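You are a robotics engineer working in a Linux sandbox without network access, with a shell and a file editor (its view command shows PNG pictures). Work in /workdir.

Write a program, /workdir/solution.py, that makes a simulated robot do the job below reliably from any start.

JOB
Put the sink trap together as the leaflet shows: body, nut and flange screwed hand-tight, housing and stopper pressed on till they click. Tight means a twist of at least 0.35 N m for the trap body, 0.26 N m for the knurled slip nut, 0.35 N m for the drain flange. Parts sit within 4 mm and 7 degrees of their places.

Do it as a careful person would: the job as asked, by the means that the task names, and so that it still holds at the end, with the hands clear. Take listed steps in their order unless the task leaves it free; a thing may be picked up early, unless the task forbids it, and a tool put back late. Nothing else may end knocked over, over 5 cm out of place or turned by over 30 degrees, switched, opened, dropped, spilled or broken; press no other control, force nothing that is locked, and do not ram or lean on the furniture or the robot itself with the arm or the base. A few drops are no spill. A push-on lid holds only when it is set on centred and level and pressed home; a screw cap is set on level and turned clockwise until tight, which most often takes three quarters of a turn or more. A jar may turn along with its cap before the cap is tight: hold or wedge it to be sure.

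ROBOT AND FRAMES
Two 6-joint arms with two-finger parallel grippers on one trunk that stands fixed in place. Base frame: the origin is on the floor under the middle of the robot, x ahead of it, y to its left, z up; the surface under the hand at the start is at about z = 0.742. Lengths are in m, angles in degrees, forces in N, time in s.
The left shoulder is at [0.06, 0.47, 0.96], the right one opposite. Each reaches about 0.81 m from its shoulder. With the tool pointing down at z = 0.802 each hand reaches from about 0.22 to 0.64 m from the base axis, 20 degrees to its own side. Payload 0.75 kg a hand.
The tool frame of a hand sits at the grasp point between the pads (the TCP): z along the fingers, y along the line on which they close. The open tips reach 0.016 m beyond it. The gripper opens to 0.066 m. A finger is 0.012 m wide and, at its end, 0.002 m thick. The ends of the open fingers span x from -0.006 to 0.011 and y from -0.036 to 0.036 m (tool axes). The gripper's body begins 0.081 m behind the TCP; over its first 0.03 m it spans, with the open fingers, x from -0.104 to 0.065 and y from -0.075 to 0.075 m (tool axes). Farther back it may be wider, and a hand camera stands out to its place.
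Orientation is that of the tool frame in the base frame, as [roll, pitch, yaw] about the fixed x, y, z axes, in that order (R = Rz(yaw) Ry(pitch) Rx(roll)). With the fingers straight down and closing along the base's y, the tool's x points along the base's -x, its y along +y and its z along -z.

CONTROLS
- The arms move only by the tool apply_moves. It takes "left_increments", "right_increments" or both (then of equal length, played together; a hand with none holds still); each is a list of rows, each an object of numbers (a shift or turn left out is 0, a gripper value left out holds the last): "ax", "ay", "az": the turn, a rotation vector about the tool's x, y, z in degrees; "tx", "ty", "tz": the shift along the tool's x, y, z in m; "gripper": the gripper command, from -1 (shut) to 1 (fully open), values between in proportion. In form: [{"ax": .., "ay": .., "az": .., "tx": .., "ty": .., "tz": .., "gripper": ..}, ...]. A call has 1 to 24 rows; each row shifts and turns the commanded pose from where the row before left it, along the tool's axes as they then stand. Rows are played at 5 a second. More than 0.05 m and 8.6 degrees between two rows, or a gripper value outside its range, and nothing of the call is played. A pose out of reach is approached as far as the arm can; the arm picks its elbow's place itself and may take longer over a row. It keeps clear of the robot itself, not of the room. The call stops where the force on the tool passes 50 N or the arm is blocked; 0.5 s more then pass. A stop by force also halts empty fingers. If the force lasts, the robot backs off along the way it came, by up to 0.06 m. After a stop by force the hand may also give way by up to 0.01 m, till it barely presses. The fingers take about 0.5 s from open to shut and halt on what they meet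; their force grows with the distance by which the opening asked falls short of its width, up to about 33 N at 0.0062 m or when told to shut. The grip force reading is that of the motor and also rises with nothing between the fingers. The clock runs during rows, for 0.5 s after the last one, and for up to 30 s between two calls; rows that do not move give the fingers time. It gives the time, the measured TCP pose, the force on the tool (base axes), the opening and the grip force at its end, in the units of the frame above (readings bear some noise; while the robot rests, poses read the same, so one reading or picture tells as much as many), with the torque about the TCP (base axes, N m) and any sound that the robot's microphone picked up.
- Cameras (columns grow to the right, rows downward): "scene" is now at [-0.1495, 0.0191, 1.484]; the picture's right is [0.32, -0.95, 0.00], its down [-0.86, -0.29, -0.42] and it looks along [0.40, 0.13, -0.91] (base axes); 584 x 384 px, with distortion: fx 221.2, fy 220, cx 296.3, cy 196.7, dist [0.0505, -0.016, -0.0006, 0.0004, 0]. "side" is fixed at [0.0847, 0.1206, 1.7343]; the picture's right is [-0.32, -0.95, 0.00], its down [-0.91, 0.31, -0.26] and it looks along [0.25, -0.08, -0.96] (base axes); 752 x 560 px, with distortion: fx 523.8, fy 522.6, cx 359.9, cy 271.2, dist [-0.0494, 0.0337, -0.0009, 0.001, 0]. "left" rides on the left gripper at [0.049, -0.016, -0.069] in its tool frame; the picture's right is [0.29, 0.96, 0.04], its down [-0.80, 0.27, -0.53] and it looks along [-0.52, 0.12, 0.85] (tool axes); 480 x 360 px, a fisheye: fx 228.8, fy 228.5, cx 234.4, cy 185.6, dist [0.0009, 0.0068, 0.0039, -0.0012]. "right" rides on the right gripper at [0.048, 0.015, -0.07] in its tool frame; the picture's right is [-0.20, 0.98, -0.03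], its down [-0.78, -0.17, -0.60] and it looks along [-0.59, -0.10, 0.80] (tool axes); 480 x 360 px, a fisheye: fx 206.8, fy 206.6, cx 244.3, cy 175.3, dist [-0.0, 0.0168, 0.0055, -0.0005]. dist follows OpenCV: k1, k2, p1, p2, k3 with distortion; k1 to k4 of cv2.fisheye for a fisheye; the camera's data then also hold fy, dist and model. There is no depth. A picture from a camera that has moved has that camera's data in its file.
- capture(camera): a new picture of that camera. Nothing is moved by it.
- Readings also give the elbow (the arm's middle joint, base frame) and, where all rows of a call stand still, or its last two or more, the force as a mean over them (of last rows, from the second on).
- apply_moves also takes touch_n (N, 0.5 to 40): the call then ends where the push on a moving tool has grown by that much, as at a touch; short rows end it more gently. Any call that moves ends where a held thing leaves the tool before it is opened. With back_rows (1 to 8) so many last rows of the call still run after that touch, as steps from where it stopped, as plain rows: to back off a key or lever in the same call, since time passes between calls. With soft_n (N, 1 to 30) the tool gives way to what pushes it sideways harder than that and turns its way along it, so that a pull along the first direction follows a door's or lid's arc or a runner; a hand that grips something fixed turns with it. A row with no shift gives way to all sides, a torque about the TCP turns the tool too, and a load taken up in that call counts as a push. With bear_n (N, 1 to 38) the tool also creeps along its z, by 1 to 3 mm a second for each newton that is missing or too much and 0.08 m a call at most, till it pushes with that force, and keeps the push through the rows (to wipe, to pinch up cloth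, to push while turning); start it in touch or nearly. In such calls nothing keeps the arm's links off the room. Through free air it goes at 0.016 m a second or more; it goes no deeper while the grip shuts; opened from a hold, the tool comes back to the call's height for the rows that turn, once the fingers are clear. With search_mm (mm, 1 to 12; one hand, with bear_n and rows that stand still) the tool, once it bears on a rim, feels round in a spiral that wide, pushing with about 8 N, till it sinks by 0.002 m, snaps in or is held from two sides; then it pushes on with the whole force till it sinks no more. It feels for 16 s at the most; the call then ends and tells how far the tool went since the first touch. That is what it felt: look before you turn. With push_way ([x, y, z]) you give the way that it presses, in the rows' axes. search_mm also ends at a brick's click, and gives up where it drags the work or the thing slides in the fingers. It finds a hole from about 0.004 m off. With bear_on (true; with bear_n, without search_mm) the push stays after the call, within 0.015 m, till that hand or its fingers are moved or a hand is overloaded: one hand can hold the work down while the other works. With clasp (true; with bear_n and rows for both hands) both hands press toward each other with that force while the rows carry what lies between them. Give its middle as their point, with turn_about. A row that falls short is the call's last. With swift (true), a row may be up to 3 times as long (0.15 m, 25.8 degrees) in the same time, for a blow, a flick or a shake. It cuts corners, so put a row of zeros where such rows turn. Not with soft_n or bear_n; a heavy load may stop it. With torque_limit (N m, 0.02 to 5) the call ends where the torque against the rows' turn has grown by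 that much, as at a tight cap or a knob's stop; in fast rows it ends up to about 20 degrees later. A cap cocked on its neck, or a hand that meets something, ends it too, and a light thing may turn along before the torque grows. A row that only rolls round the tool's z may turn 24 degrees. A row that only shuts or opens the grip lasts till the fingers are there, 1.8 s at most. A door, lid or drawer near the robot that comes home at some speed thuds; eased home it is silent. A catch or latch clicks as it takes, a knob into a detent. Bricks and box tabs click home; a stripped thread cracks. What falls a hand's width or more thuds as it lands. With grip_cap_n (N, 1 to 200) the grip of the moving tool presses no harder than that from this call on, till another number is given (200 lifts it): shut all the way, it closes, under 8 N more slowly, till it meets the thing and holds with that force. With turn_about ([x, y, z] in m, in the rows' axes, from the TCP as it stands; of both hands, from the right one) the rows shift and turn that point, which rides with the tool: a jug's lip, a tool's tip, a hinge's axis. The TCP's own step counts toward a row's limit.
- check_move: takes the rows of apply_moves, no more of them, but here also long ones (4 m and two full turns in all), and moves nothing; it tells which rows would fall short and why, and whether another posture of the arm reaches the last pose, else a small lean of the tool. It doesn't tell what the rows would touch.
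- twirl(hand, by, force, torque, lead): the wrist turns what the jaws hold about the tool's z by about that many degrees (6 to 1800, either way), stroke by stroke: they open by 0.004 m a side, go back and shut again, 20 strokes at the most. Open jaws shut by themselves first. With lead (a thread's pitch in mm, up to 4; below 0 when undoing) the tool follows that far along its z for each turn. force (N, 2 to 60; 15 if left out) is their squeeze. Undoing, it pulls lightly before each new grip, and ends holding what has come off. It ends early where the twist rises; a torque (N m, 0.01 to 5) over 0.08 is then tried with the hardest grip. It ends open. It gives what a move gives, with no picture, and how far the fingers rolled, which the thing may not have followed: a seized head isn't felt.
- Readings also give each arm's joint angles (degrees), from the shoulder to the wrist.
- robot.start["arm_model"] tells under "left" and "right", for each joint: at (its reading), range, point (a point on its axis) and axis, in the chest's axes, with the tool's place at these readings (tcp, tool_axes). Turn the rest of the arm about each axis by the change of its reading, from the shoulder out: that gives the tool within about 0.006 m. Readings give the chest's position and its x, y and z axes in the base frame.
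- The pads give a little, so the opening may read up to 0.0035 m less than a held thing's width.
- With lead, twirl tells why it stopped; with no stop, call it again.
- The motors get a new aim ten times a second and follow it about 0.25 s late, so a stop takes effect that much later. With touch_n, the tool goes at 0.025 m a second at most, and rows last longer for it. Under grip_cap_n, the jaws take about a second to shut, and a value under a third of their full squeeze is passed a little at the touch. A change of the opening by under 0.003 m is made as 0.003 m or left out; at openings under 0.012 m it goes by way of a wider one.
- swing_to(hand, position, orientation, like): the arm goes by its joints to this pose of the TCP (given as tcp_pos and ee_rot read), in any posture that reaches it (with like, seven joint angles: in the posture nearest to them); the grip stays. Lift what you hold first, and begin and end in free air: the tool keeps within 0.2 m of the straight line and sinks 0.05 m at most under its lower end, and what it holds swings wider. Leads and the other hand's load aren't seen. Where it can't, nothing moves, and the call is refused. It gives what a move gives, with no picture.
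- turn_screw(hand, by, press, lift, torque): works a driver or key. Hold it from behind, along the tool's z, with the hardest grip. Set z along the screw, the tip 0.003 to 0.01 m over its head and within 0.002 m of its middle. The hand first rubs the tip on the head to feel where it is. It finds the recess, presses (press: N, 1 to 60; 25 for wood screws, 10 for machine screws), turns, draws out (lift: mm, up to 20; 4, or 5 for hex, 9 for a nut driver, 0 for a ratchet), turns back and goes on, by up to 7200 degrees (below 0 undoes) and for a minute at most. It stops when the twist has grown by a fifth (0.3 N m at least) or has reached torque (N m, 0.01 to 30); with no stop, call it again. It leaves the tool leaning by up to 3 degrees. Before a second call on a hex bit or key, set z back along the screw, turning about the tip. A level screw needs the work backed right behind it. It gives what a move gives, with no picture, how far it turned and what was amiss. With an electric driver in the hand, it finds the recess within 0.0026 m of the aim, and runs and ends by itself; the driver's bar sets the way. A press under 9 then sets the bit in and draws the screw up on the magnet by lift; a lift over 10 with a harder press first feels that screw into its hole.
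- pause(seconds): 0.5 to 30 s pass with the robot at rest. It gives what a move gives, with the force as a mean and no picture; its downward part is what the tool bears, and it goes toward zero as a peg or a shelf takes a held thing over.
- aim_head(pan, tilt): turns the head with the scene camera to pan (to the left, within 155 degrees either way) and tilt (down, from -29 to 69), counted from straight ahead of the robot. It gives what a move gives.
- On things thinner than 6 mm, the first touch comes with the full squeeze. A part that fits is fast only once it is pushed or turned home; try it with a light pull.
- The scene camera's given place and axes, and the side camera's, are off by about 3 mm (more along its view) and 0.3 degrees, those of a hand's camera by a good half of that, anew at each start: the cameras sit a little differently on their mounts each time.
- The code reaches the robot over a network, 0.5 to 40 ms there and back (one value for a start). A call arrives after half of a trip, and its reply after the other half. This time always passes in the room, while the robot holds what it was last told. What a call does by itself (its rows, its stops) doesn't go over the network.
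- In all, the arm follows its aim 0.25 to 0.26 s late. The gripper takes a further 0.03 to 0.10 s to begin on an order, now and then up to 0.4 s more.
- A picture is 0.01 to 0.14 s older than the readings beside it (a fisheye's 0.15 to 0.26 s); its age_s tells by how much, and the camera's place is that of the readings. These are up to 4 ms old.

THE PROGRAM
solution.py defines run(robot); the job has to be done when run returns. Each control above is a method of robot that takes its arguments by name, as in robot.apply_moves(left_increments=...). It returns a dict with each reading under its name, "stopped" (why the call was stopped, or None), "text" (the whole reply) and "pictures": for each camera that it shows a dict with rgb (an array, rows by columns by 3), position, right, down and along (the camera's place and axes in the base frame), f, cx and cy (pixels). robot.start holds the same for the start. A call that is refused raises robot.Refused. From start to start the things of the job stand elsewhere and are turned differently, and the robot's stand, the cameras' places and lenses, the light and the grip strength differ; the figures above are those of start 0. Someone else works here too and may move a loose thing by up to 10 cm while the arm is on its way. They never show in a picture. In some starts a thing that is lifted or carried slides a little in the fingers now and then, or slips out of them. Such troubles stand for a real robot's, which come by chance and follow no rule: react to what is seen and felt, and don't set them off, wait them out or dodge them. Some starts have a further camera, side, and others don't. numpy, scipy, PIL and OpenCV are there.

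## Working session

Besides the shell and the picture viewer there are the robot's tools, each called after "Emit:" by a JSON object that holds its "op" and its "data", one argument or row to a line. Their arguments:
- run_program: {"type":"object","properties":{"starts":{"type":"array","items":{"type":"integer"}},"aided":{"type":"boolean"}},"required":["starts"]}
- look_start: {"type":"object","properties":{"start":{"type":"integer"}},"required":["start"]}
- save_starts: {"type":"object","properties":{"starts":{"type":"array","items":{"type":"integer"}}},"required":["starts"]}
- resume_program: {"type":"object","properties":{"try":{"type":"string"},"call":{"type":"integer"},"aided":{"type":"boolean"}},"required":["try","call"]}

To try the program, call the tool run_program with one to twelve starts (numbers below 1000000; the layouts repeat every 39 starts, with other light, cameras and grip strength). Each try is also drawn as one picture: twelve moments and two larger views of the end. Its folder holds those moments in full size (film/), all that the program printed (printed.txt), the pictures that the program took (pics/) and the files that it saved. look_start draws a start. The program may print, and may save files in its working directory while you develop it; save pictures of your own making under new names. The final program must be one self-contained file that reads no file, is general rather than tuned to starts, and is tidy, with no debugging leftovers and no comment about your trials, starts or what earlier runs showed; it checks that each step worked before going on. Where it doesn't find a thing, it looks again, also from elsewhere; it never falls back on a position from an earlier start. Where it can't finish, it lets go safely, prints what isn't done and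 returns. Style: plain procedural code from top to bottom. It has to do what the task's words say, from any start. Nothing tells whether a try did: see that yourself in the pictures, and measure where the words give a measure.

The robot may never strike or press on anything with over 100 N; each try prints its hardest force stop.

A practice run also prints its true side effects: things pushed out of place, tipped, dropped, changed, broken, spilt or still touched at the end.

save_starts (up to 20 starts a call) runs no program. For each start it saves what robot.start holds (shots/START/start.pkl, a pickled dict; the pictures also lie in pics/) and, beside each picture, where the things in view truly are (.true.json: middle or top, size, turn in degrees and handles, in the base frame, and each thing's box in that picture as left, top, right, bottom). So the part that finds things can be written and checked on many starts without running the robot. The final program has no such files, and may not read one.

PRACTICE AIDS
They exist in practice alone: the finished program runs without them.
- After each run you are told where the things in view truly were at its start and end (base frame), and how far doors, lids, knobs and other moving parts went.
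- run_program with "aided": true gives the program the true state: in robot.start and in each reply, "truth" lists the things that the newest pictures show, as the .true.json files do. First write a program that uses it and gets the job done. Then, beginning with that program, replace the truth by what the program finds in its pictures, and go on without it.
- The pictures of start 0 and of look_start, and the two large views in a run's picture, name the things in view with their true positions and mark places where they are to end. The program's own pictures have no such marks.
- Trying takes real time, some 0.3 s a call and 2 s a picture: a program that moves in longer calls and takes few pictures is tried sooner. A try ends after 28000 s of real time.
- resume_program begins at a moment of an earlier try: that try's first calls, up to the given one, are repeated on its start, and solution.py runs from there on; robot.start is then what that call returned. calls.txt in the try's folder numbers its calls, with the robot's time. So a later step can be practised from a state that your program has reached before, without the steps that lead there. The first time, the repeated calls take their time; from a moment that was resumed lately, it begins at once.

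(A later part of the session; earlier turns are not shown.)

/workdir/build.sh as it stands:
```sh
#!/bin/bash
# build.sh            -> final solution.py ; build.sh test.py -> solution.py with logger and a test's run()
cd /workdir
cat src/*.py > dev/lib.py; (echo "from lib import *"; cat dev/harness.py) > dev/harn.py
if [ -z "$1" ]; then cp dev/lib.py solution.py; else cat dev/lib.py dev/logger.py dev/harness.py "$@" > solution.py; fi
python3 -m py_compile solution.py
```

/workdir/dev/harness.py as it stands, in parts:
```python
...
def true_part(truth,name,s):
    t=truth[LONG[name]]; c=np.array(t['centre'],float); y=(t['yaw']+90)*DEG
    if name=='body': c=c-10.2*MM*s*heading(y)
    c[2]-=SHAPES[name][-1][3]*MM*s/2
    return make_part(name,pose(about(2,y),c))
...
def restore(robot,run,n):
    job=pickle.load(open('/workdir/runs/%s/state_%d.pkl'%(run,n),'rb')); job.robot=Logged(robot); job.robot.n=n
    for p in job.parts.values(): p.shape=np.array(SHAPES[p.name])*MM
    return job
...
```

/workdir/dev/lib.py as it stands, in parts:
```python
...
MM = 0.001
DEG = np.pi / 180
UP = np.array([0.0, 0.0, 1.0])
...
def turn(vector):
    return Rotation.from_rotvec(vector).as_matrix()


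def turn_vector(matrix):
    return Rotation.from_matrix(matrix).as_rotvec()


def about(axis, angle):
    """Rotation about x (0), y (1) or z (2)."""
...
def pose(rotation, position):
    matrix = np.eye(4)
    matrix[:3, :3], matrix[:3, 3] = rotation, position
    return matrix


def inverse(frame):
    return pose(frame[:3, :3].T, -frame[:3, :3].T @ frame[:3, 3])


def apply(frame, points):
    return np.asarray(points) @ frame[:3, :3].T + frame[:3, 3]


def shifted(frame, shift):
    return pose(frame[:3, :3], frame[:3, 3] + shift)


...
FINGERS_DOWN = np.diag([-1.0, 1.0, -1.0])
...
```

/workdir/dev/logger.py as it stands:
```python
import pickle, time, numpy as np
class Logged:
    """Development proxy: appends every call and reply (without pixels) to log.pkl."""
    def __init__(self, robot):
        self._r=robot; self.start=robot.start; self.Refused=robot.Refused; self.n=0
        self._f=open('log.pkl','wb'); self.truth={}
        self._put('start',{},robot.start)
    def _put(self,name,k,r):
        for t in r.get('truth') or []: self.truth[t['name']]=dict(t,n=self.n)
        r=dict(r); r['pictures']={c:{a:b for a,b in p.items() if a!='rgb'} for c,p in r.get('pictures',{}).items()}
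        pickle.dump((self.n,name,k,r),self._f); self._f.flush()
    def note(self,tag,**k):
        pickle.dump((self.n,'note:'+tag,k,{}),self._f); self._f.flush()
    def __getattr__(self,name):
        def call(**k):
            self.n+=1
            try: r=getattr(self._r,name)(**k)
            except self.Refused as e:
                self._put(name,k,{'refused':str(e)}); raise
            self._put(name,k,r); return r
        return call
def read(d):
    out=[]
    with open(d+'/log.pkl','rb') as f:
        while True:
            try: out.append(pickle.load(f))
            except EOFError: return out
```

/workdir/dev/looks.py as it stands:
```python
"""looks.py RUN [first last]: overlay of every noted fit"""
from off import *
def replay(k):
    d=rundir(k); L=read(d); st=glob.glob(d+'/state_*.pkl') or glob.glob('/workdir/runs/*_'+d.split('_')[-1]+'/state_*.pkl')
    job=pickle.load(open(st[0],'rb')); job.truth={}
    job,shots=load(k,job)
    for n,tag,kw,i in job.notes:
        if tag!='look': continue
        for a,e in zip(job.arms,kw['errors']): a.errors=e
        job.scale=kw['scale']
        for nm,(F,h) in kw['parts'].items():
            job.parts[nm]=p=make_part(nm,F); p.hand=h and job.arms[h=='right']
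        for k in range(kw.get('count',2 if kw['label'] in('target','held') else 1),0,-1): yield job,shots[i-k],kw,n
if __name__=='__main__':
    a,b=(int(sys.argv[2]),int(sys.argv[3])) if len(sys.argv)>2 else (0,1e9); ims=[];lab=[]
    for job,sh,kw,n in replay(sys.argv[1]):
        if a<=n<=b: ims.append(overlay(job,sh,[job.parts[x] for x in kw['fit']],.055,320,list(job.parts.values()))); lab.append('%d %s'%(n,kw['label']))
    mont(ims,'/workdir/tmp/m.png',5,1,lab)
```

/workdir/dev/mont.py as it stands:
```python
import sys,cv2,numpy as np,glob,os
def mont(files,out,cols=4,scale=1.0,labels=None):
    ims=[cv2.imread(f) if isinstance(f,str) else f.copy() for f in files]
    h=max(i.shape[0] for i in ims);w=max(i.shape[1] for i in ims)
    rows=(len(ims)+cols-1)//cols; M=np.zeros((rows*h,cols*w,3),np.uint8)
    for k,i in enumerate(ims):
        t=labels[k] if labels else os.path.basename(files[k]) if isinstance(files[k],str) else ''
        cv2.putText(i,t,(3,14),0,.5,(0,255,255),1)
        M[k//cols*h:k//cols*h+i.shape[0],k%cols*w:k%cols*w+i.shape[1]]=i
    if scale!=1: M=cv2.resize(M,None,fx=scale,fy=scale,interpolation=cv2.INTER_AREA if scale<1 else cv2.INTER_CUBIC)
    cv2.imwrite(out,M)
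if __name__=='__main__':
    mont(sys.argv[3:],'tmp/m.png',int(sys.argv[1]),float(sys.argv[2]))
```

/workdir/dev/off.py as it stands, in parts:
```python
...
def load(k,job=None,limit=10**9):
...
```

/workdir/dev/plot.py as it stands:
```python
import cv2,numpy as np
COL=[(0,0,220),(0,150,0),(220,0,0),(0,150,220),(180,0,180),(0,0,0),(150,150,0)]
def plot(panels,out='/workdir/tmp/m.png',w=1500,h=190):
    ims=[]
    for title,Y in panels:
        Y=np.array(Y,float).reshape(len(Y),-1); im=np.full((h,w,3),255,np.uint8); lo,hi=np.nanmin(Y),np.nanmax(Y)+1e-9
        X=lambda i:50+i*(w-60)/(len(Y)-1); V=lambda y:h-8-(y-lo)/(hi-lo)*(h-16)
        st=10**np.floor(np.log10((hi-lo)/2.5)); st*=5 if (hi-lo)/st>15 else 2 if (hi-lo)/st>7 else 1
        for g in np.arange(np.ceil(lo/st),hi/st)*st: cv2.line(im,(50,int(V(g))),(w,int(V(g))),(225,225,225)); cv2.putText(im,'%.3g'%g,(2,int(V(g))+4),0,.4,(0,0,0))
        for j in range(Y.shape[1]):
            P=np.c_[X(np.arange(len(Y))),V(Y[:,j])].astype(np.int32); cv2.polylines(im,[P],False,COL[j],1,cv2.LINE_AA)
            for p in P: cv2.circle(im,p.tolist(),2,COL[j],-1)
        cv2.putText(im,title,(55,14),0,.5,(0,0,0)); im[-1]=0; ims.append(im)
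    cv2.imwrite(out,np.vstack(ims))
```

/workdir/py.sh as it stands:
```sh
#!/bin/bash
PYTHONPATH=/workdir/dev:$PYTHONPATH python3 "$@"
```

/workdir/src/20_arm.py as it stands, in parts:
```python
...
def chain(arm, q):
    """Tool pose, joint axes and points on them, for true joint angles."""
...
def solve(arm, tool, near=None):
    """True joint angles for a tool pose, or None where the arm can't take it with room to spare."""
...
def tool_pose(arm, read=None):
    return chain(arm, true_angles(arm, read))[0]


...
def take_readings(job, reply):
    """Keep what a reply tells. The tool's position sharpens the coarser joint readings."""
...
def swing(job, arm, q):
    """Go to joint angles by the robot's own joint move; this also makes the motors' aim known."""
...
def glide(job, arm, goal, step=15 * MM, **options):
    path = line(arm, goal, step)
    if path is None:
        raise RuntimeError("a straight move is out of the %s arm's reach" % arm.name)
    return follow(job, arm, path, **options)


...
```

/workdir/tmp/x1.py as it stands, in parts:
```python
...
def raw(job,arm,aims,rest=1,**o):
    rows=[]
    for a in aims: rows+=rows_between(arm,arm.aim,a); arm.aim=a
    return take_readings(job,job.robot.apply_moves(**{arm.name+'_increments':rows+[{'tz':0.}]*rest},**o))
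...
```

```bash
cd /workdir; cut -c1-150 runs/020_start2/trace.txt
```

```text
grasp right 10.0 29.999999999999996 330.0 1.0499405824415469
96 fit cup x1  score 0.52 moved [-0.48  0.42  0.49] tilt [-0.02 -0.00] z 0.1
98   down want 40.0 miss [-1.42 -2.12 37.71] push 0.0 | z 58.6 gap 66.0 F [-2.00 -2.30  0.90] Mz 0.05 
99   down want 29.7 miss [-0.76 -0.15 28.85] push 0.0 | z 50.2 gap 66.0 F [-1.60 -2.30  0.30] Mz 0.02 
100   down want 20.8 miss [-0.75 -1.06 20.15] push 0.0 | z 41.9 gap 66.0 F [ 2.10  1.70  1.20] Mz 0.00 
101   down want 12.1 miss [  0.65   0.52  14.28] push 0.0 | z 36.3 gap 66.0 F [-0.30 -0.10  0.70] Mz -0.02 
102   down want 8.6 miss [-0.91 -0.77  7.79] push 0.0 | z 30.2 gap 66.0 F [-0.40 -1.20  1.40] Mz -0.04 
103   down want 4.7 miss [-0.89 -0.59  3.59] push 0.0 | z 26.2 gap 66.0 F [-1.30 -2.20  1.80] Mz 0.02 
104   down want 2.0 miss [ 0.44  0.87  1.62] push 0.0 | z 24.3 gap 66.0 F [ 0.30  1.80  1.00] Mz 0.00 
105   down want 0.0 miss [ 0.44  0.87  1.62] push 0.0 | z 24.3 gap 66.0 F [-1.90 -2.60  1.40] Mz 0.00 
106   down want 0.0 miss [ 0.44  0.87  1.62] push 0.0 | z 24.3 gap 66.0 F [-2.50 -1.80  0.40] Mz 0.01 
107   down want 0.0 miss [-0.16 -0.42 -0.80] push 0.0 | z 22.1 gap 66.0 F [-4.10 -3.80  0.80] Mz 0.00 
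108 shut w 57.0 | z 22.1 gap 55.6 F [-3.77 -4.40  1.17] Mz -0.01 
110 fit cup x1 held score 0.48 moved [ 0.56  0.11 -0.03] tilt [ 0.05  0.35] z 18.1
112   down want 10.6 miss [-0.88 -0.42  9.09] push 0.0 | z 28.7 gap 55.6 F [ 0.00  1.00 -0.80] Mz 0.00 
113   down want 7.1 miss [-0.15 -0.26  6.51] push 0.0 | z 26.3 gap 55.6 F [-0.10  0.00 -0.30] Mz -0.03 
114   down want 4.9 miss [-0.75 -1.06  3.71] push 0.0 | z 23.6 gap 55.6 F [-0.80 -0.50 -0.40] Mz -0.07 
115   down want 2.1 miss [ 0.49 -0.13  2.91] push 0.0 | z 22.9 gap 55.6 F [-0.10 -0.30 -0.70] Mz -0.02 
116   down want 1.3 miss [ 0.59 -0.13  1.81] push 0.6 | z 21.8 gap 55.6 F [-0.20 -0.40  0.50] Mz -0.06 
117   down want 0.2 miss [ 0.62 -0.08  1.70] push 0.9 | z 21.7 gap 55.6 F [-0.40  0.10  7.20] Mz -0.07 
118   down want 0.1 miss [ 0.61  0.03  1.71] push 2.0 | z 21.7 gap 55.6 F [-0.70 -2.50  7.90] Mz 0.01 
124 fit cup x1  score 0.51 moved [-0.55  0.44 -0.34] tilt [-0.02  0.01] z -0.3
  true cup [ 422.00 -124.00  751.57] yaw -160.0 tilt 0 @ 124
===== strainer
grasp right 20.0 45.0 45.0 0.9817669825344144
127 fit strainer x1  score 0.56 moved [-0.56  0.12  0.48] tilt [-0.01 -0.01] z 0.3
129   down want 18.4 miss [ 0.89 -0.18 19.33] push 0.0 | z 63.5 gap 27.7 F [ 0.60  1.10  2.00] Mz -0.04 
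130   down want 11.6 miss [-0.70 -1.19  8.92] push 0.0 | z 53.6 gap 27.7 F [-3.00 -2.70  0.60] Mz 0.02 
131   down want 5.4 miss [ 1.04  0.97  6.24] push 0.0 | z 51.1 gap 27.7 F [ 0.70  0.50  1.30] Mz 0.01 
132   down want 3.7 miss [-1.36 -0.02  1.47] push 0.0 | z 46.6 gap 27.7 F [ 1.60  0.60  1.10] Mz -0.01 
133   down want 0.0 miss [-0.27  0.67  0.99] push 0.0 | z 46.1 gap 27.7 F [-3.00 -4.10  0.90] Mz 0.02 
134   down want 0.0 miss [ 0.70 -0.17  0.60] push 0.0 | z 45.8 gap 27.7 F [-2.30 -2.30  0.90] Mz 0.02 
135   down want 0.0 miss [-0.07 -0.89 -0.23] push 0.0 | z 45.0 gap 27.7 F [-3.30 -3.50  1.00] Mz -0.03 
136 shut w 13.5 | z 44.2 gap 12.3 F [-0.47 -0.65  0.75] Mz 0.00 
138 fit strainer x1 held score 0.47 moved [ 2.22  0.58 -0.62] tilt [-1.37 -0.77] z 23.5
142 fit cup x1  score 0.49 moved [-0.10 -0.24  0.36] tilt [-0.02  0.01] z 0.0
142 fit strainer x1 held score 0.49 moved [-0.44 -0.45  0.68] tilt [ 2.04  2.99] z 69.9
142 fit cup x1  score 0.49 moved [-0.00 -0.01  0.01] tilt [-0.02  0.02] z 0.0
144   down want 53.2 miss [-0.07  0.61 53.73] push 0.0 | z 105.1 gap 12.3 F [-0.70  0.40  1.30] Mz -0.01 
145   down want 50.2 miss [ 0.14 -0.46 50.43] push 0.0 | z 102.0 gap 12.3 F [-0.50  0.40  1.40] Mz 0.05 
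146   down want 48.3 miss [ 0.47 -0.04 48.76] push 0.0 | z 100.4 gap 12.3 F [ 1.30  0.30  1.50] Mz 0.05 
147   down want 47.2 miss [ 0.22 -0.27 47.26] push 0.0 | z 99.0 gap 12.3 F [ 0.20  0.90  1.10] Mz 0.00 
148   down want 45.7 miss [-0.36 -0.81 44.76] push 0.0 | z 96.6 gap 12.3 F [-1.60 -1.20  1.20] Mz -0.04 
149   down want 43.2 miss [ 0.11 -0.14 43.48] push 0.0 | z 95.4 gap 12.3 F [ 0.70  0.70  1.50] Mz 0.02 
150   down want 41.9 miss [-0.16 -0.46 41.50] push 0.2 | z 93.5 gap 12.3 F [ 0.20  0.10  1.40] Mz 0.01 
151   down want 39.9 miss [  0.05   0.07  39.17] push 0.0 | z 91.3 gap 12.3 F [-2.70 -2.90  0.10] Mz -0.03 
152   down want 36.8 miss [-0.30 -0.03 36.71] push 0.0 | z 89.0 gap 12.3 F [-0.10 -0.80  1.70] Mz -0.04 
153   down want 33.4 miss [-0.27 -0.18 33.40] push 0.0 | z 85.8 gap 12.3 F [ 0.60 -0.10  1.50] Mz -0.04 
154   down want 28.8 miss [  0.06   0.12  28.81] push 0.0 | z 81.5 gap 12.3 F [-0.20  1.00  1.60] Mz 0.00 
155   down want 22.3 miss [-0.06  0.02 22.64] push 0.0 | z 75.6 gap 12.3 F [ 0.30  1.20  2.20] Mz 0.01 
156   down want 14.6 miss [-0.22 -0.24 13.86] push 0.3 | z 67.3 gap 12.3 F [ 0.60  0.60  1.80] Mz -0.02 
157   down want 5.9 miss [-0.42 -0.64  6.11] push 0.0 | z 60.0 gap 12.3 F [-1.10  0.10  1.50] Mz 0.03 
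158   down want 0.0 miss [ 0.71  1.19  0.36] push 0.2 | z 54.5 gap 12.3 F [-0.10  0.60  1.00] Mz 0.02 
sank 43.6
  true cup [ 422.00 -124.00  751.57] yaw -160.0 tilt 0 @ 159
  true strainer [  0.95   0.95  10.67] yaw 93.0 tilt 1 @ 159
166 fit cup x1  score 0.48 moved [ 0.02  0.34 -0.47] tilt [-0.02  0.01] z -0.4
166 fit strainer x1  score 0.49 moved [-1.47 -0.27 -2.95] tilt [ 0.34  0.31] z 7.9
  seen strainer [-0.57  0.72  8.28]
  true cup [ 422.00 -124.00  751.57] yaw -160.0 tilt 0 @ 166
  true strainer [-0.95  0.95  7.83] yaw 93.0 tilt 0 @ 166
===== gasket
grasp left 40.0 180.0 300.0 2.8332179551886236
172 fit gasket x1  score 0.57 moved [ 0.76 -0.17  0.63] tilt [ 0.02 -0.02] z 7.3
174   down want 11.6 miss [ 1.03 -1.19 11.65] push 0.0 | z 22.0 gap 17.9 F [-1.60  0.80  0.90] Mz -0.03 
175   down want 7.0 miss [ 1.35 -1.08  8.23] push 0.0 | z 18.7 gap 17.9 F [ 0.60  0.20  1.10] Mz -0.02 
176   down want 4.9 miss [-0.04 -0.20  4.73] push 0.0 | z 15.4 gap 17.9 F [ 0.20  0.70  1.00] Mz -0.02 
177   down want 2.8 miss [-0.86  0.05  1.05] push 0.0 | z 11.9 gap 17.9 F [-0.40  0.10  1.40] Mz 0.01 
178   down want 0.0 miss [-1.19  0.06 -0.15] push 0.0 | z 10.8 gap 17.9 F [-3.30  1.00  1.00] Mz -0.04 
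179 shut w 4.0 | z 10.8 gap 2.3 F [-3.96  1.70  1.90] Mz 0.02 
181 fit gasket x1 held score 0.46 moved [ 2.91 -0.20 -1.75] tilt [ 2.61 -0.53] z 30.1
186 fit strainer x2  score 0.52 moved [ 1.22 -0.36 -0.63] tilt [-0.01 -0.01] z 6.5
186 fit gasket x1 held score 0.51 moved [-0.04  0.66  1.42] tilt [ 2.90 -7.71] z 69.4
186 fit cup x1  score 0.53 moved [ 0.00 -0.01  0.00] tilt [-0.03 -0.02] z -1.0
188   down want 8.1 miss [ 1.33 -0.45  9.82] push 0.0 | z 65.7 gap 2.2 F [-0.80  0.90  1.70] Mz -0.04 
189   down want 5.9 miss [-0.44  1.15  2.64] push 0.0 | z 58.9 gap 2.2 F [-4.00  5.70  1.30] Mz -0.02 
190   down want 1.0 miss [-0.26  0.95  0.35] push 0.0 | z 56.7 gap 2.2 F [-3.50  5.80  2.60] Mz 0.04 
191   down want 2.3 miss [-0.55 -2.02  4.90] push 0.0 | z 57.7 gap 2.2 F [ 0.50 -1.10  0.90] Mz 0.01 
192   down want 3.3 miss [-0.23 -0.10  1.47] push 0.0 | z 54.5 gap 2.2 F [ 2.40 -3.20  1.90] Mz -0.03 
193   down want 0.0 miss [ 0.25 -1.38  3.17] push 0.0 | z 56.1 gap 2.2 F [-5.30  8.60  0.50] Mz -0.02 
194   down want 1.6 miss [-0.05 -0.50  1.36] push 1.5 | z 54.4 gap 2.2 F [ 3.60 -5.90  1.20] Mz -0.01 
195   down want 0.0 miss [-0.20 -0.15  1.46] push 1.5 | z 54.5 gap 2.2 F [ 2.00 -2.80  2.20] Mz 0.00 
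196 fit gasket x1 held score 0.47 moved [-0.05  0.44 -1.17] tilt [-6.82 -2.71] z 46.9
  true cup [ 422.00 -124.00  751.57] yaw -160.0 tilt 0 @ 196
  true gasket [-0.95  0.00 48.20] yaw 37.0 tilt 9 @ 196
203 fit strainer x2  score 0.48 moved [-0.05  0.12  0.24] tilt [-0.01 -0.03] z 6.7
203 fit gasket x1  score 0.35 moved [ 0.77 -1.68 -4.66] tilt [-4.99 -8.17] z 42.5
  seen gasket [ 0.52 -1.32 43.28]
  true cup [ 422.00 -124.00  751.57] yaw -160.0 tilt 0 @ 203
  true gasket [  0.00   0.00  39.67] yaw 37.0 tilt 0 @ 203
--- sweep gasket
210 fit gasket x3  score 0.37 moved [-1.12  0.54  0.38] tilt [-5.03 -8.17] z 42.9
213   down want 19.5 miss [  0.14   1.10  20.47] push 0.0 | z 62.0 gap 50.1 F [-0.60  0.10  1.70] Mz -0.01 
214   down want 17.3 miss [-0.02  0.40 17.59] push 0.0 | z 59.3 gap 50.1 F [-0.50 -0.10  1.00] Mz 0.02 
215   down want 15.6 miss [ 0.70 -1.55 14.70] push 0.0 | z 56.5 gap 50.1 F [ 0.40  0.10  1.60] Mz -0.01 
216   down want 13.1 miss [-0.21 -1.78 12.01] push 0.0 | z 54.0 gap 50.1 F [-0.90 -0.90  1.80] Mz 0.02 
217   down want 10.4 miss [ 0.61 -0.53 10.72] push 0.0 | z 52.7 gap 50.1 F [-0.10 -0.50  0.90] Mz 0.03 
218   down want 9.1 miss [ 0.51 -0.11  8.52] push 0.2 | z 50.7 gap 50.1 F [-0.10  0.70  2.20] Mz 0.00 
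219   down want 6.9 miss [ 0.22 -0.42  6.73] push 0.0 | z 49.0 gap 50.1 F [-2.30 -3.40  0.10] Mz 0.01 
220   down want 4.4 miss [-0.51 -0.67  3.64] push 0.0 | z 46.0 gap 50.1 F [-1.30 -2.10  1.60] Mz -0.04 
221   down want 0.0 miss [ 0.04 -0.30  0.14] push 0.0 | z 42.7 gap 50.1 F [-0.60 -1.40  0.90] Mz -0.05 
  true cup [ 422.00 -124.00  751.57] yaw -160.0 tilt 0 @ 222
  true gasket [  0.00   0.00  39.67] yaw 37.0 tilt 0 @ 222
225   down want 20.2 miss [-0.65 -0.80 19.19] push 0.0 | z 60.8 gap 50.1 F [-1.10  0.20  0.40] Mz -0.02 
226   down want 16.6 miss [-0.44 -0.33 16.70] push 0.0 | z 58.4 gap 50.1 F [-0.90 -1.00  0.80] Mz -0.04 
227   down want 15.1 miss [ 1.22 -0.92 16.03] push 0.0 | z 57.8 gap 50.1 F [-0.60  0.40  2.30] Mz -0.02 
228   down want 14.4 miss [-0.06  0.31 14.04] push 0.0 | z 55.9 gap 50.1 F [-1.80 -1.40  2.00] Mz 0.03 
229   down want 12.4 miss [  0.27   0.42  13.25] push 0.0 | z 55.1 gap 50.1 F [-1.50 -0.10  1.50] Mz 0.00 
230   down want 11.6 miss [-0.58 -0.33 10.84] push 0.6 | z 52.9 gap 50.1 F [-0.80 -0.80  1.50] Mz 0.01 
231   down want 9.2 miss [-0.05 -0.15  9.73] push 0.0 | z 51.8 gap 50.1 F [-2.60 -2.00  0.80] Mz -0.02 
232   down want 8.1 miss [ 0.86  0.26  8.72] push 0.3 | z 50.8 gap 50.1 F [-2.40 -2.80  1.00] Mz -0.01 
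233   down want 7.1 miss [ 0.49  0.01  6.83] push 0.8 | z 49.1 gap 50.1 F [-2.10 -1.40  1.40] Mz -0.02 
234   down want 4.5 miss [ 0.42  0.21  5.23] push 0.6 | z 47.5 gap 50.1 F [ 1.00  0.40  1.60] Mz -0.02 
235   down want 2.3 miss [ 0.53  0.09  2.54] push 1.1 | z 45.0 gap 50.1 F [ 0.40 -1.00  2.20] Mz -0.01 
236   down want 0.0 miss [ 0.10 -0.17 -0.64] push 1.3 | z 42.0 gap 50.1 F [-0.40  0.40  1.40] Mz -0.02 
  true cup [ 422.00 -124.00  751.57] yaw -160.0 tilt 0 @ 237
  true gasket [  0.00   0.00  39.67] yaw 37.0 tilt 0 @ 237
243 fit strainer x2  score 0.42 moved [ 0.09 -0.22 -0.11] tilt [-0.06 -0.01] z 7.0
243 fit gasket x1  score 0.58 moved [ 0.16  0.28 -1.46] tilt [-3.33 -3.65] z 38.2
  seen gasket [  0.07   0.47  38.72]
  true cup [ 422.00 -124.00  751.57] yaw -160.0 tilt 0 @ 243
  true gasket [  0.00   0.00  39.67] yaw 37.0 tilt 0 @ 243
===== body
grasp right 0.0 0.0 45.0 0.4611017575512594
246 fit body x1  score 0.37 moved [-0.21  0.42 -0.08] tilt [ 0.01  0.00] z -1.5
248   down want 19.5 miss [  0.16   0.00  19.52] push 0.0 | z 62.5 gap 56.0 F [-0.60 -0.50  1.00] Mz -0.03 
249   down want 11.7 miss [-0.18  0.10 12.30] push 0.0 | z 55.7 gap 56.0 F [ 0.70  0.20  1.60] Mz -0.02 
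250   down want 7.4 miss [-0.22 -0.74  6.41] push 0.0 | z 50.1 gap 56.0 F [ 0.30 -0.80  0.80] Mz -0.03 
251   down want 3.8 miss [-1.04  0.59  4.16] push 0.0 | z 48.0 gap 56.0 F [ 0.70  0.30  1.20] Mz 0.01 
252   down want 2.5 miss [-0.77 -0.16  2.45] push 0.0 | z 46.3 gap 56.0 F [-2.00 -1.90  0.60] Mz -0.02 
253   down want 0.8 miss [-0.07  0.79  1.35] push 0.0 | z 45.3 gap 56.0 F [-1.20 -2.00  1.30] Mz -0.02 
254   down want 0.0 miss [ 0.42  0.17  0.33] push 0.0 | z 44.3 gap 56.0 F [-1.30 -0.30  1.50] Mz -0.03 
255 shut w 42.2 | z 44.2 gap 39.5 F [-0.19 -0.11  1.58] Mz -0.02 
257 fit body x1 held score 0.37 moved [-1.40  0.81  1.80] tilt [ 1.07 -0.35] z 19.8
261 fit gasket x3  score 0.49 moved [ 0.18  0.32  0.16] tilt [-3.35 -3.66] z 38.3
261 fit body x1 held score 0.47 moved [ 1.13 -0.07 -0.16] tilt [-20.20 -18.57] z 74.4
261 fit cup x1  score 0.50 moved [ 0.11 -0.23  0.01] tilt [-0.11 -0.04] z -0.4
263   down want 15.1 miss [-0.13 -0.28 15.06] push 0.0 | z 104.7 gap 39.5 F [ 0.30  0.60 -1.50] Mz -0.03 
264   down want 11.8 miss [  0.62   0.61  11.77] push 0.0 | z 101.6 gap 39.5 F [ 0.30 -0.60 -1.90] Mz -0.03 
265   down want 9.9 miss [ 0.03  0.31  9.51] push 0.0 | z 99.5 gap 39.5 F [ 0.50  0.50 -0.10] Mz -0.01 
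266   down want 7.9 miss [-0.64 -0.24  6.99] push 0.0 | z 97.1 gap 39.5 F [-1.40 -2.40  0.70] Mz 0.04 
267   down want 5.4 miss [-0.30 -0.03  6.90] push 0.0 | z 97.0 gap 39.5 F [-0.20 -1.30  2.90] Mz 0.01 
268   down want 5.3 miss [-0.31 -0.02  7.00] push 1.1 | z 97.1 gap 39.5 F [-0.40 -0.60  4.10] Mz 0.04 
269   down want 5.4 miss [-0.06  0.10  6.79] push 2.2 | z 96.9 gap 39.5 F [ 0.70 -0.20 12.70] Mz 0.03 
270   down want 5.2 miss [-0.04  0.11  6.89] push 3.2 | z 97.0 gap 39.5 F [-2.50 -2.40  9.60] Mz 0.06 
271   down want 5.3 miss [ 0.45  0.20  7.09] push 4.4 | z 97.2 gap 39.5 F [  1.40   0.10  14.50] Mz 0.01 
sank -1.1
  true cup [ 421.00 -124.00  751.57] yaw -160.0 tilt 0 @ 272
  true body [ 0.74 -0.51 49.19] yaw -59.0 tilt 0 @ 272
279 fit gasket x3  score 0.38 moved [-0.72  0.35  2.06] tilt [-3.34 -3.66] z 40.3
279 fit body x1  score 0.39 moved [-0.88 -0.86 -4.09] tilt [ 0.02  0.40] z 48.8
  seen body [ 0.26 -0.88 47.20]
  true cup [ 421.00 -124.00  751.57] yaw -160.0 tilt 0 @ 279
  true body [ 0.74 -0.51 49.19] yaw -59.0 tilt 0 @ 279
--- clasp body
282 fit body x4  score 0.38 moved [-0.59 -0.70 -3.05] tilt [ 0.02  0.41] z 45.9
283   down want 215.9 miss [   4.41 -316.21  224.00] push 0.0 | z 303.7 gap 65.5 F [ 1.80  0.20  0.60] Mz 0.02 
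284   down want 216.0 miss [   4.24 -315.30  223.20] push 1.5 | z 303.0 gap 65.5 F [ 0.00 -0.30  0.00] Mz 0.03 
285   down want 215.2 miss [   3.07 -314.53  220.95] push 3.5 | z 300.8 gap 65.5 F [ 1.20  0.30  1.40] Mz -0.01 
286 gripped  | z 300.9 gap 0.0 F [-0.11 -0.16  0.17] Mz 0.01 
287 bear 15 | z 287.5 gap 0.0 F [-0.80 -1.10  1.30] Mz 0.01 
288 roll 25.52 0.64 | z 285.9 gap 0.0 F [-1.60  0.90  1.00] Mz 0.01 
289 roll 55.72 0.44 | z 285.8 gap 0.0 F [-0.30 -0.20 -0.50] Mz 0.03 
290 roll 85.7 0.46 | z 285.6 gap 0.0 F [ 0.20 -1.50  1.10] Mz 0.00 
  true cup [ 421.00 -124.00  751.57] yaw -160.0 tilt 0 @ 291
  true body [ 0.74 -0.51 49.19] yaw -59.0 tilt 0 @ 291
  true gasket [  0.00   0.00  39.67] yaw 38.0 tilt 0 @ 291
292 roll 115.29 0.87 | z 285.5 gap 0.0 F [-1.00  0.00  0.20] Mz 0.04 
293 roll 145.4 0.76 | z 285.5 gap 0.0 F [ 0.30  0.60  0.90] Mz -0.02 
294 roll 173.82 2.34 | z 285.5 gap 0.0 F [ 0.50 -0.40  0.20] Mz 0.06 
  true cup [ 421.00 -124.00  751.57] yaw -160.0 tilt 0 @ 295
  true body [ 0.74 -0.51 49.19] yaw -59.0 tilt 0 @ 295
  true gasket [  0.00   0.00  39.67] yaw 38.0 tilt 0 @ 295
296 roll 173.82 32.34 | z 285.5 gap 0.0 F [-0.10  1.00  0.80] Mz 0.08 
297 roll 173.8 62.36 | z 285.4 gap 0.0 F [-2.20 -0.40 -0.90] Mz 0.07 
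298 roll 173.81 92.35 | z 285.4 gap 0.0 F [-0.90 -1.20  0.20] Mz 0.08 
  true cup [ 421.00 -124.00  751.57] yaw -160.0 tilt 0 @ 299
  true body [ 0.74 -0.51 49.19] yaw -59.0 tilt 0 @ 299
  true gasket [  0.00   0.00  39.67] yaw 38.0 tilt 0 @ 299
300 roll 173.82 122.34 | z 285.4 gap 0.0 F [-1.80 -0.10 -0.20] Mz 0.07 
301 roll 173.82 152.33 | z 285.4 gap 0.0 F [-0.70  0.10 -0.40] Mz 0.11 
```

```bash
cd /workdir && cat dev/cmds.py; cd dev && python3 looks.py 20_2 180 290; cd ..; cat > tmp/p2.py <<'EOF'
from off import *
job=pickle.load(open('/workdir/runs/020_start2/state_203.pkl','rb'))
for a in job.arms: print(a.name,'bias',a.bias/DEG,'play',a.play/DEG,'err',a.errors[:9]/DEG)
L=read('/workdir/runs/020_start2'); cmd={}
for n,name,k,r in L:
    if 'left_tcp_pos' in r: take_readings(job,r)
    if name=='swing_to': cmd[k['hand']]=pose(Rotation.from_euler('xyz',k['orientation'],degrees=True).as_matrix(),k['position'])
    if name=='apply_moves':
        for a in job.arms:
            for row in k.get(a.name+'_increments',[]):
                g=lambda s:row.get(s,0); cmd[a.name]=cmd[a.name]@pose(turn(np.array([g('ax'),g('ay'),g('az')])*DEG),[g('tx'),g('ty'),g('tz')])
            if a.name+'_increments' in k and (186<n<197 or 262<n<272 or 97<n<108):
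                q=solve(a,cmd[a.name]); print(n,a.name,a.read/DEG,'dq',(q-a.read)/DEG,a.force)
    for t in r.get('truth') or []:
        if t['name']=='trap body' and 244<n<283: R=job.arms[1]; print(n,'body in tool',apply(inverse(tool_pose(R)),true_part({t['name']:t},'body',job.scale).frame[:3,3]+job.off)/MM,t['tilt'])
EOF
./py.sh tmp/p2.py
```

```text
"""Rebuild the commanded joint angles of a run."""
from off import *
def ik_free(arm,T,near):
    q=near.copy()
    for _ in range(6):
        C=chain(arm,q)[0]; q=q+np.linalg.lstsq(jacobian(arm,q,C[:3,3]),np.r_[T[:3,3]-C[:3,3],turn_vector(T[:3,:3]@C[:3,:3].T)],rcond=1e-3)[0]
    return q
def commands(k,state=None):
    L=read(rundir(k)); out=[]
    job=pickle.load(open('/workdir/runs/'+state,'rb')) if state else Record(arms=[make_arm(L[0][3],h) for h in('left','right')])
    C={a.name:chain(a,a.aim)[0] if state else None for a in job.arms}
    for n,name,kw,r in L:
        if 'left_tcp_pos' not in r: continue
        take_readings(job,r)
        for a in job.arms:
            h=a.name; moved=False
            if name=='swing_to' and kw['hand']==h: C[h]=pose(Rotation.from_euler('xyz',kw['orientation'],degrees=True).as_matrix(),kw['position'])
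            for row in kw.get(h+'_increments',[]):
                if C[h] is not None: C[h]=C[h]@pose(turn(np.array([row.get(x,0) for x in('ax','ay','az')])*DEG),[row.get(x,0) for x in('tx','ty','tz')]); moved=True
            if moved: out.append(Record(n=n,arm=a,q=a.read.copy(),aim=ik_free(a,C[h],a.read),F=np.array(r[h+'_wrist_force']),M=a.moment,r=r,kw=kw))
    return out
left bias [ 0.00 -0.21  0.23  0.02 -0.27  0.09] play [-0.05 -0.02 -0.01  0.05  0.10 -0.06] err [-0.40  0.26 -0.41  0.58 -1.37  3.55  0.10 -0.11 -0.28]
right bias [ 0.06  0.03 -0.04 -0.13 -0.16  0.15] play [-0.00  0.00 -0.06 -0.04 -0.03 -0.07] err [-1.20 -0.16  0.67  2.38 -1.15  4.15  0.00 -0.39 -0.59]
98 right [53.30 46.59 61.95 -6.66 63.42 19.72] dq [ 0.14 -0.47 -0.27  0.07 -0.16  0.09] [-2.00 -2.30  0.90]
99 right [53.32 47.57 61.88 -6.57 62.31 19.91] dq [ 0.12 -0.60  0.03 -0.11 -0.35  0.04] [-1.60 -2.30  0.30]
100 right [53.34 48.08 62.68 -6.86 60.93 19.72] dq [ 0.06 -0.44 -0.35 -0.13 -0.17  0.13] [ 2.10  1.70  1.20]
101 right [53.33 48.81 62.51 -6.88 60.05 19.70] dq [ 0.01 -0.34 -0.14  0.06 -0.31  0.37] [-0.30 -0.10  0.70]
102 right [53.32 49.39 62.63 -6.76 59.91 20.04] dq [-0.02 -0.52 -0.08  0.04 -0.64  0.20] [-0.40 -1.20  1.40]
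103 right [53.33 49.84 62.63 -6.77 59.50 20.02] dq [-0.06 -0.67  0.09 -0.09 -0.91  0.19] [-1.30 -2.20  1.80]
104 right [53.33 49.84 63.12 -6.86 58.22 20.03] dq [-0.10 -0.54 -0.21 -0.15 -0.18  0.25] [ 0.30  1.80  1.00]
105 right [53.33 49.84 63.12 -6.86 58.22 20.03] dq [-0.13 -0.33 -0.73 -0.14  0.01  0.28] [-1.90 -2.60  1.40]
106 right [53.33 49.84 63.12 -6.86 58.22 20.03] dq [-0.17 -0.21 -0.73 -0.13  0.01  0.30] [-2.50 -1.80  0.40]
107 right [53.33 50.08 63.12 -6.97 58.39 20.22] dq [-0.21 -0.31 -0.73  0.00 -0.15  0.13] [-4.10 -3.80  0.80]
187 left [-56.44  58.16  45.00   0.88  41.07   3.97] dq [ 0.01 -0.62 -0.29  0.03 -0.29  0.09] [-3.30  6.00  0.90]
188 left [-56.51  58.44  45.54   1.38  39.48   3.87] dq [-0.07 -0.43 -0.24 -0.11 -0.02  0.08] [-0.80  0.90  1.70]
189 left [-56.51  58.95  45.54   1.10  39.81   3.97] dq [-0.10 -0.77 -0.05 -0.26 -0.57  0.13] [-4.00  5.70  1.30]
190 left [-56.53  59.19  45.54   1.26  39.52   3.67] dq [-0.09 -0.78  0.25 -0.12 -1.12  0.22] [-3.50  5.80  2.60]
191 left [-56.35  59.20  45.70   0.38  38.47   4.85] dq [ 0.06 -0.65  0.32  0.27 -0.73 -0.45] [ 0.50 -1.10  0.90]
192 left [-56.33  59.15  46.43   0.88  37.94   4.25] dq [ 0.04 -1.11 -0.29  0.12  0.22 -0.30] [ 2.40 -3.20  1.90]
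193 left [-56.36  59.44  45.49   0.89  38.60   4.28] dq [ 0.05 -0.67 -0.28  0.21 -0.77 -0.36] [-5.30  8.60  0.50]
194 left [-56.35  59.34  46.02   0.97  38.21   3.84] dq [ 0.05 -1.56  0.08  0.12 -0.22  0.08] [ 3.60 -5.90  1.20]
195 left [-56.39  59.27  46.13   1.19  38.24   4.45] dq [ 0.10 -0.19 -0.05 -0.05 -0.15  0.02] [ 2.00 -2.80  2.20]
245 body in tool [ 2.88 -1.67 91.23] 0
246 body in tool [ 2.88 -1.67 91.23] 0
247 body in tool [ 2.38 -1.55 90.44] 0
248 body in tool [ 2.69 -0.86 82.46] 0
249 body in tool [ 2.48 -0.89 75.25] 0
250 body in tool [  2.34   0.18  69.36] 0
251 body in tool [ 1.49 -1.49 67.10] 0
252 body in tool [ 1.73 -0.54 65.39] 0
253 body in tool [ 2.65 -1.69 64.30] 0
254 body in tool [ 3.19 -0.88 63.28] 0
255 body in tool [ 3.03 -0.88 63.19] 0
256 body in tool [ 3.73 -0.61 62.81] 1
257 body in tool [ 3.73 -0.61 62.81] 1
258 body in tool [17.82 -0.49 54.13] 29
259 body in tool [17.82 -0.49 54.13] 29
260 body in tool [17.10 -1.31 54.27] 29
261 body in tool [17.10 -1.31 54.27] 29
262 body in tool [  4.71   0.17  67.38] 0
263 right [44.62 34.77 73.44 -2.35 71.92 -5.47] dq [ 0.19 -0.22 -0.51  0.08 -0.19 -0.47] [ 0.30  0.60 -1.50]
263 body in tool [ 4.26 -0.96 68.00] 0
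264 right [44.62 35.09 73.53 -2.30 71.33 -5.67] dq [ 0.17 -0.34 -0.30  0.14 -0.17 -0.43] [ 0.30 -0.60 -1.90]
264 body in tool [ 4.92 -0.57 67.70] 0
265 right [44.60 35.12 73.94 -2.20 70.88 -6.09] dq [ 0.17 -0.30 -0.44  0.06 -0.03 -0.07] [ 0.50  0.50 -0.10]
265 body in tool [ 4.31 -0.85 67.43] 0
266 right [44.63 35.34 74.06 -2.26 70.84 -5.66] dq [ 0.16 -0.40 -0.41 -0.02 -0.21  0.19] [-1.40 -2.40  0.70]
266 body in tool [ 4.53 -0.73 66.92] 0
267 right [44.61 35.35 74.06 -2.21 70.72 -6.18] dq [ 0.15 -0.29 -0.22 -0.08 -0.53  0.34] [-0.20 -1.30  2.90]
267 body in tool [ 5.07 -0.84 66.82] 0
268 right [44.61 35.34 74.06 -2.21 70.73 -5.88] dq [ 0.16 -0.12 -0.12 -0.08 -0.55  0.35] [-0.40 -0.60  4.10]
268 body in tool [ 5.06 -0.86 66.92] 0
269 right [44.61 35.25 74.25 -2.25 70.43 -5.77] dq [ 0.17  0.13 -0.23 -0.04 -0.22  0.24] [ 0.70 -0.20 12.70]
269 body in tool [ 4.79 -1.44 66.71] 0
270 right [44.61 35.23 74.27 -2.25 70.40 -5.77] dq [ 0.17  0.31 -0.15 -0.05 -0.23  0.24] [-2.50 -2.40  9.60]
270 body in tool [ 4.84 -1.44 66.82] 0
271 right [44.58 35.25 74.20 -2.26 70.39 -5.78] dq [ 0.21  0.46 -0.01 -0.04 -0.19  0.25] [  1.40   0.10  14.50]
271 body in tool [ 5.31 -1.14 67.00] 0
272 body in tool [ 5.31 -1.14 67.00] 0
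273 body in tool [ 1.33 -1.41 58.95] 0
274 body in tool [ 2.87 -1.26 95.98] 0
275 body in tool [ 2.74 -1.27 97.07] 0
276 body in tool [ 77.26 -31.77  84.75] 0
277 body in tool [ 77.26 -31.77  84.75] 0
278 body in tool [ 51.81  29.45  96.83] 0
279 body in tool [ 51.81  29.45  96.83] 0
280 body in tool [ 51.81  29.45  96.83] 0
281 body in tool [   8.86  312.58  285.40] 0
282 body in tool [   8.86  312.58  285.40] 0
```

View /workdir/tmp/m.png

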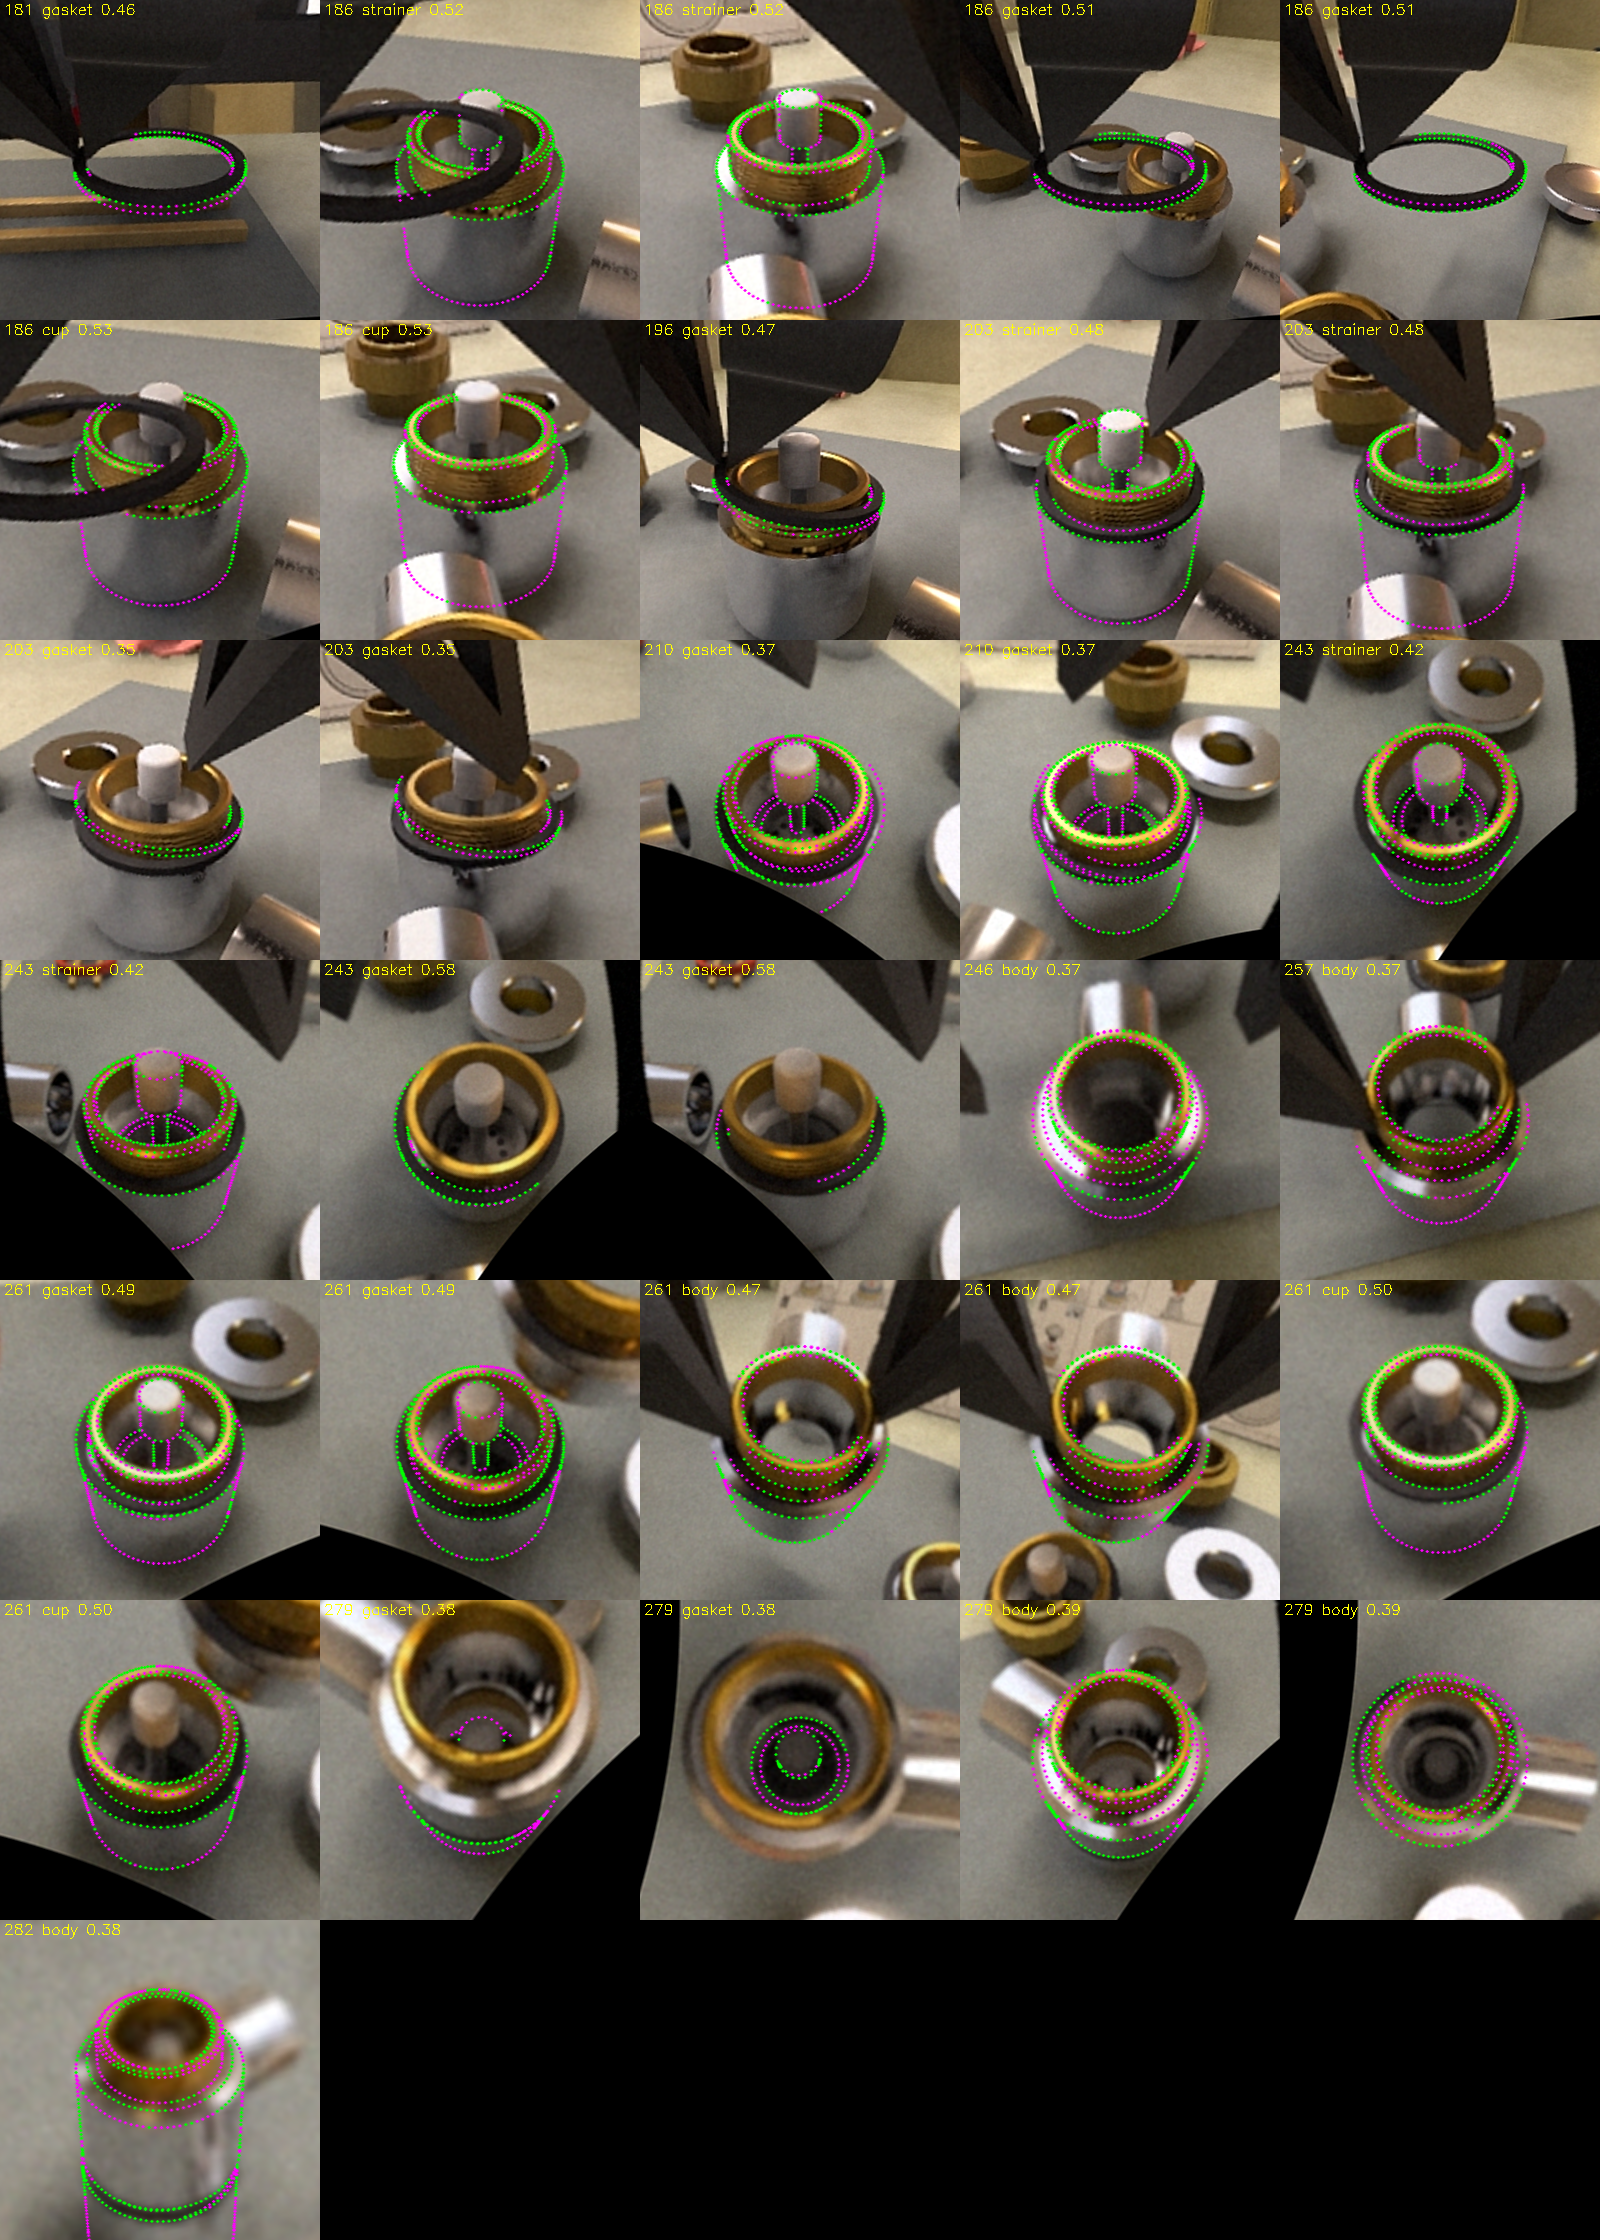

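```bash
cd /workdir && cat > tmp/e12.py <<'EOF'
def run(robot):
    job=restore(robot,'009_start2',88); L,R=job.arms
    raw(job,R,[],1)
    out=[]; E=np.eye(6)*DEG
    T=pose(about(2,.8)@FINGERS_DOWN,[.42,-.10,.90])
    for kick in ([],[-2*E[5]],[-2*E[5],0*E[5],-2*E[5]],[-6*E[5]],[E[5],-E[5],E[5],-E[5]],[-.8*E[1]],[0*E[5],-3*E[5]],[0*E[5]]*3):
        swing(job,R,solve(R,shifted(T,UP*.03))); glide(job,R,T,3*MM,free=False); ld=R.aim-solve(R,T)
        for k in range(24):
            a=solve(R,shifted(T,-UP*1.2*MM*k))+ld; raw(job,R,[a+d for d in kick]+[a],0); out.append(np.r_[a,R.read,R.force])
    np.save('ramp.npy',out)
EOF
./build.sh tmp/x1.py tmp/e12.py; cat > tmp/p1.py <<'EOF'
from plot import *
from off import *
job=pickle.load(open('/workdir/runs/009_start2/state_88.pkl','rb')); R=job.arms[1]
D=np.load('/workdir/runs/%s/ramp.npy'%sys.argv[1]); T0=inverse(chain(R,D[0,:6])[0])
def c(q):
    T=T0@chain(R,q)[0]; return np.r_[T[:3,3]/MM,turn_vector(T[:3,:3])/DEG]
A=np.array([c(d[:6]) for d in D]); Q=np.array([c(d[6:12]) for d in D]); Q-=(Q-A).mean(0); dq=(D[:,:6]-D[:,6:12])/DEG
plot([('tx ty',(Q-A)[:,:2]),('tz',(Q-A)[:,2]),('ax ay az',(Q-A)[:,3:]),('dq 1 2 4',dq[:,[1,2,4]]),('dq 0 3 5',dq[:,[0,3,5]])],h=180)
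EOF
```

```text
(no output)
```

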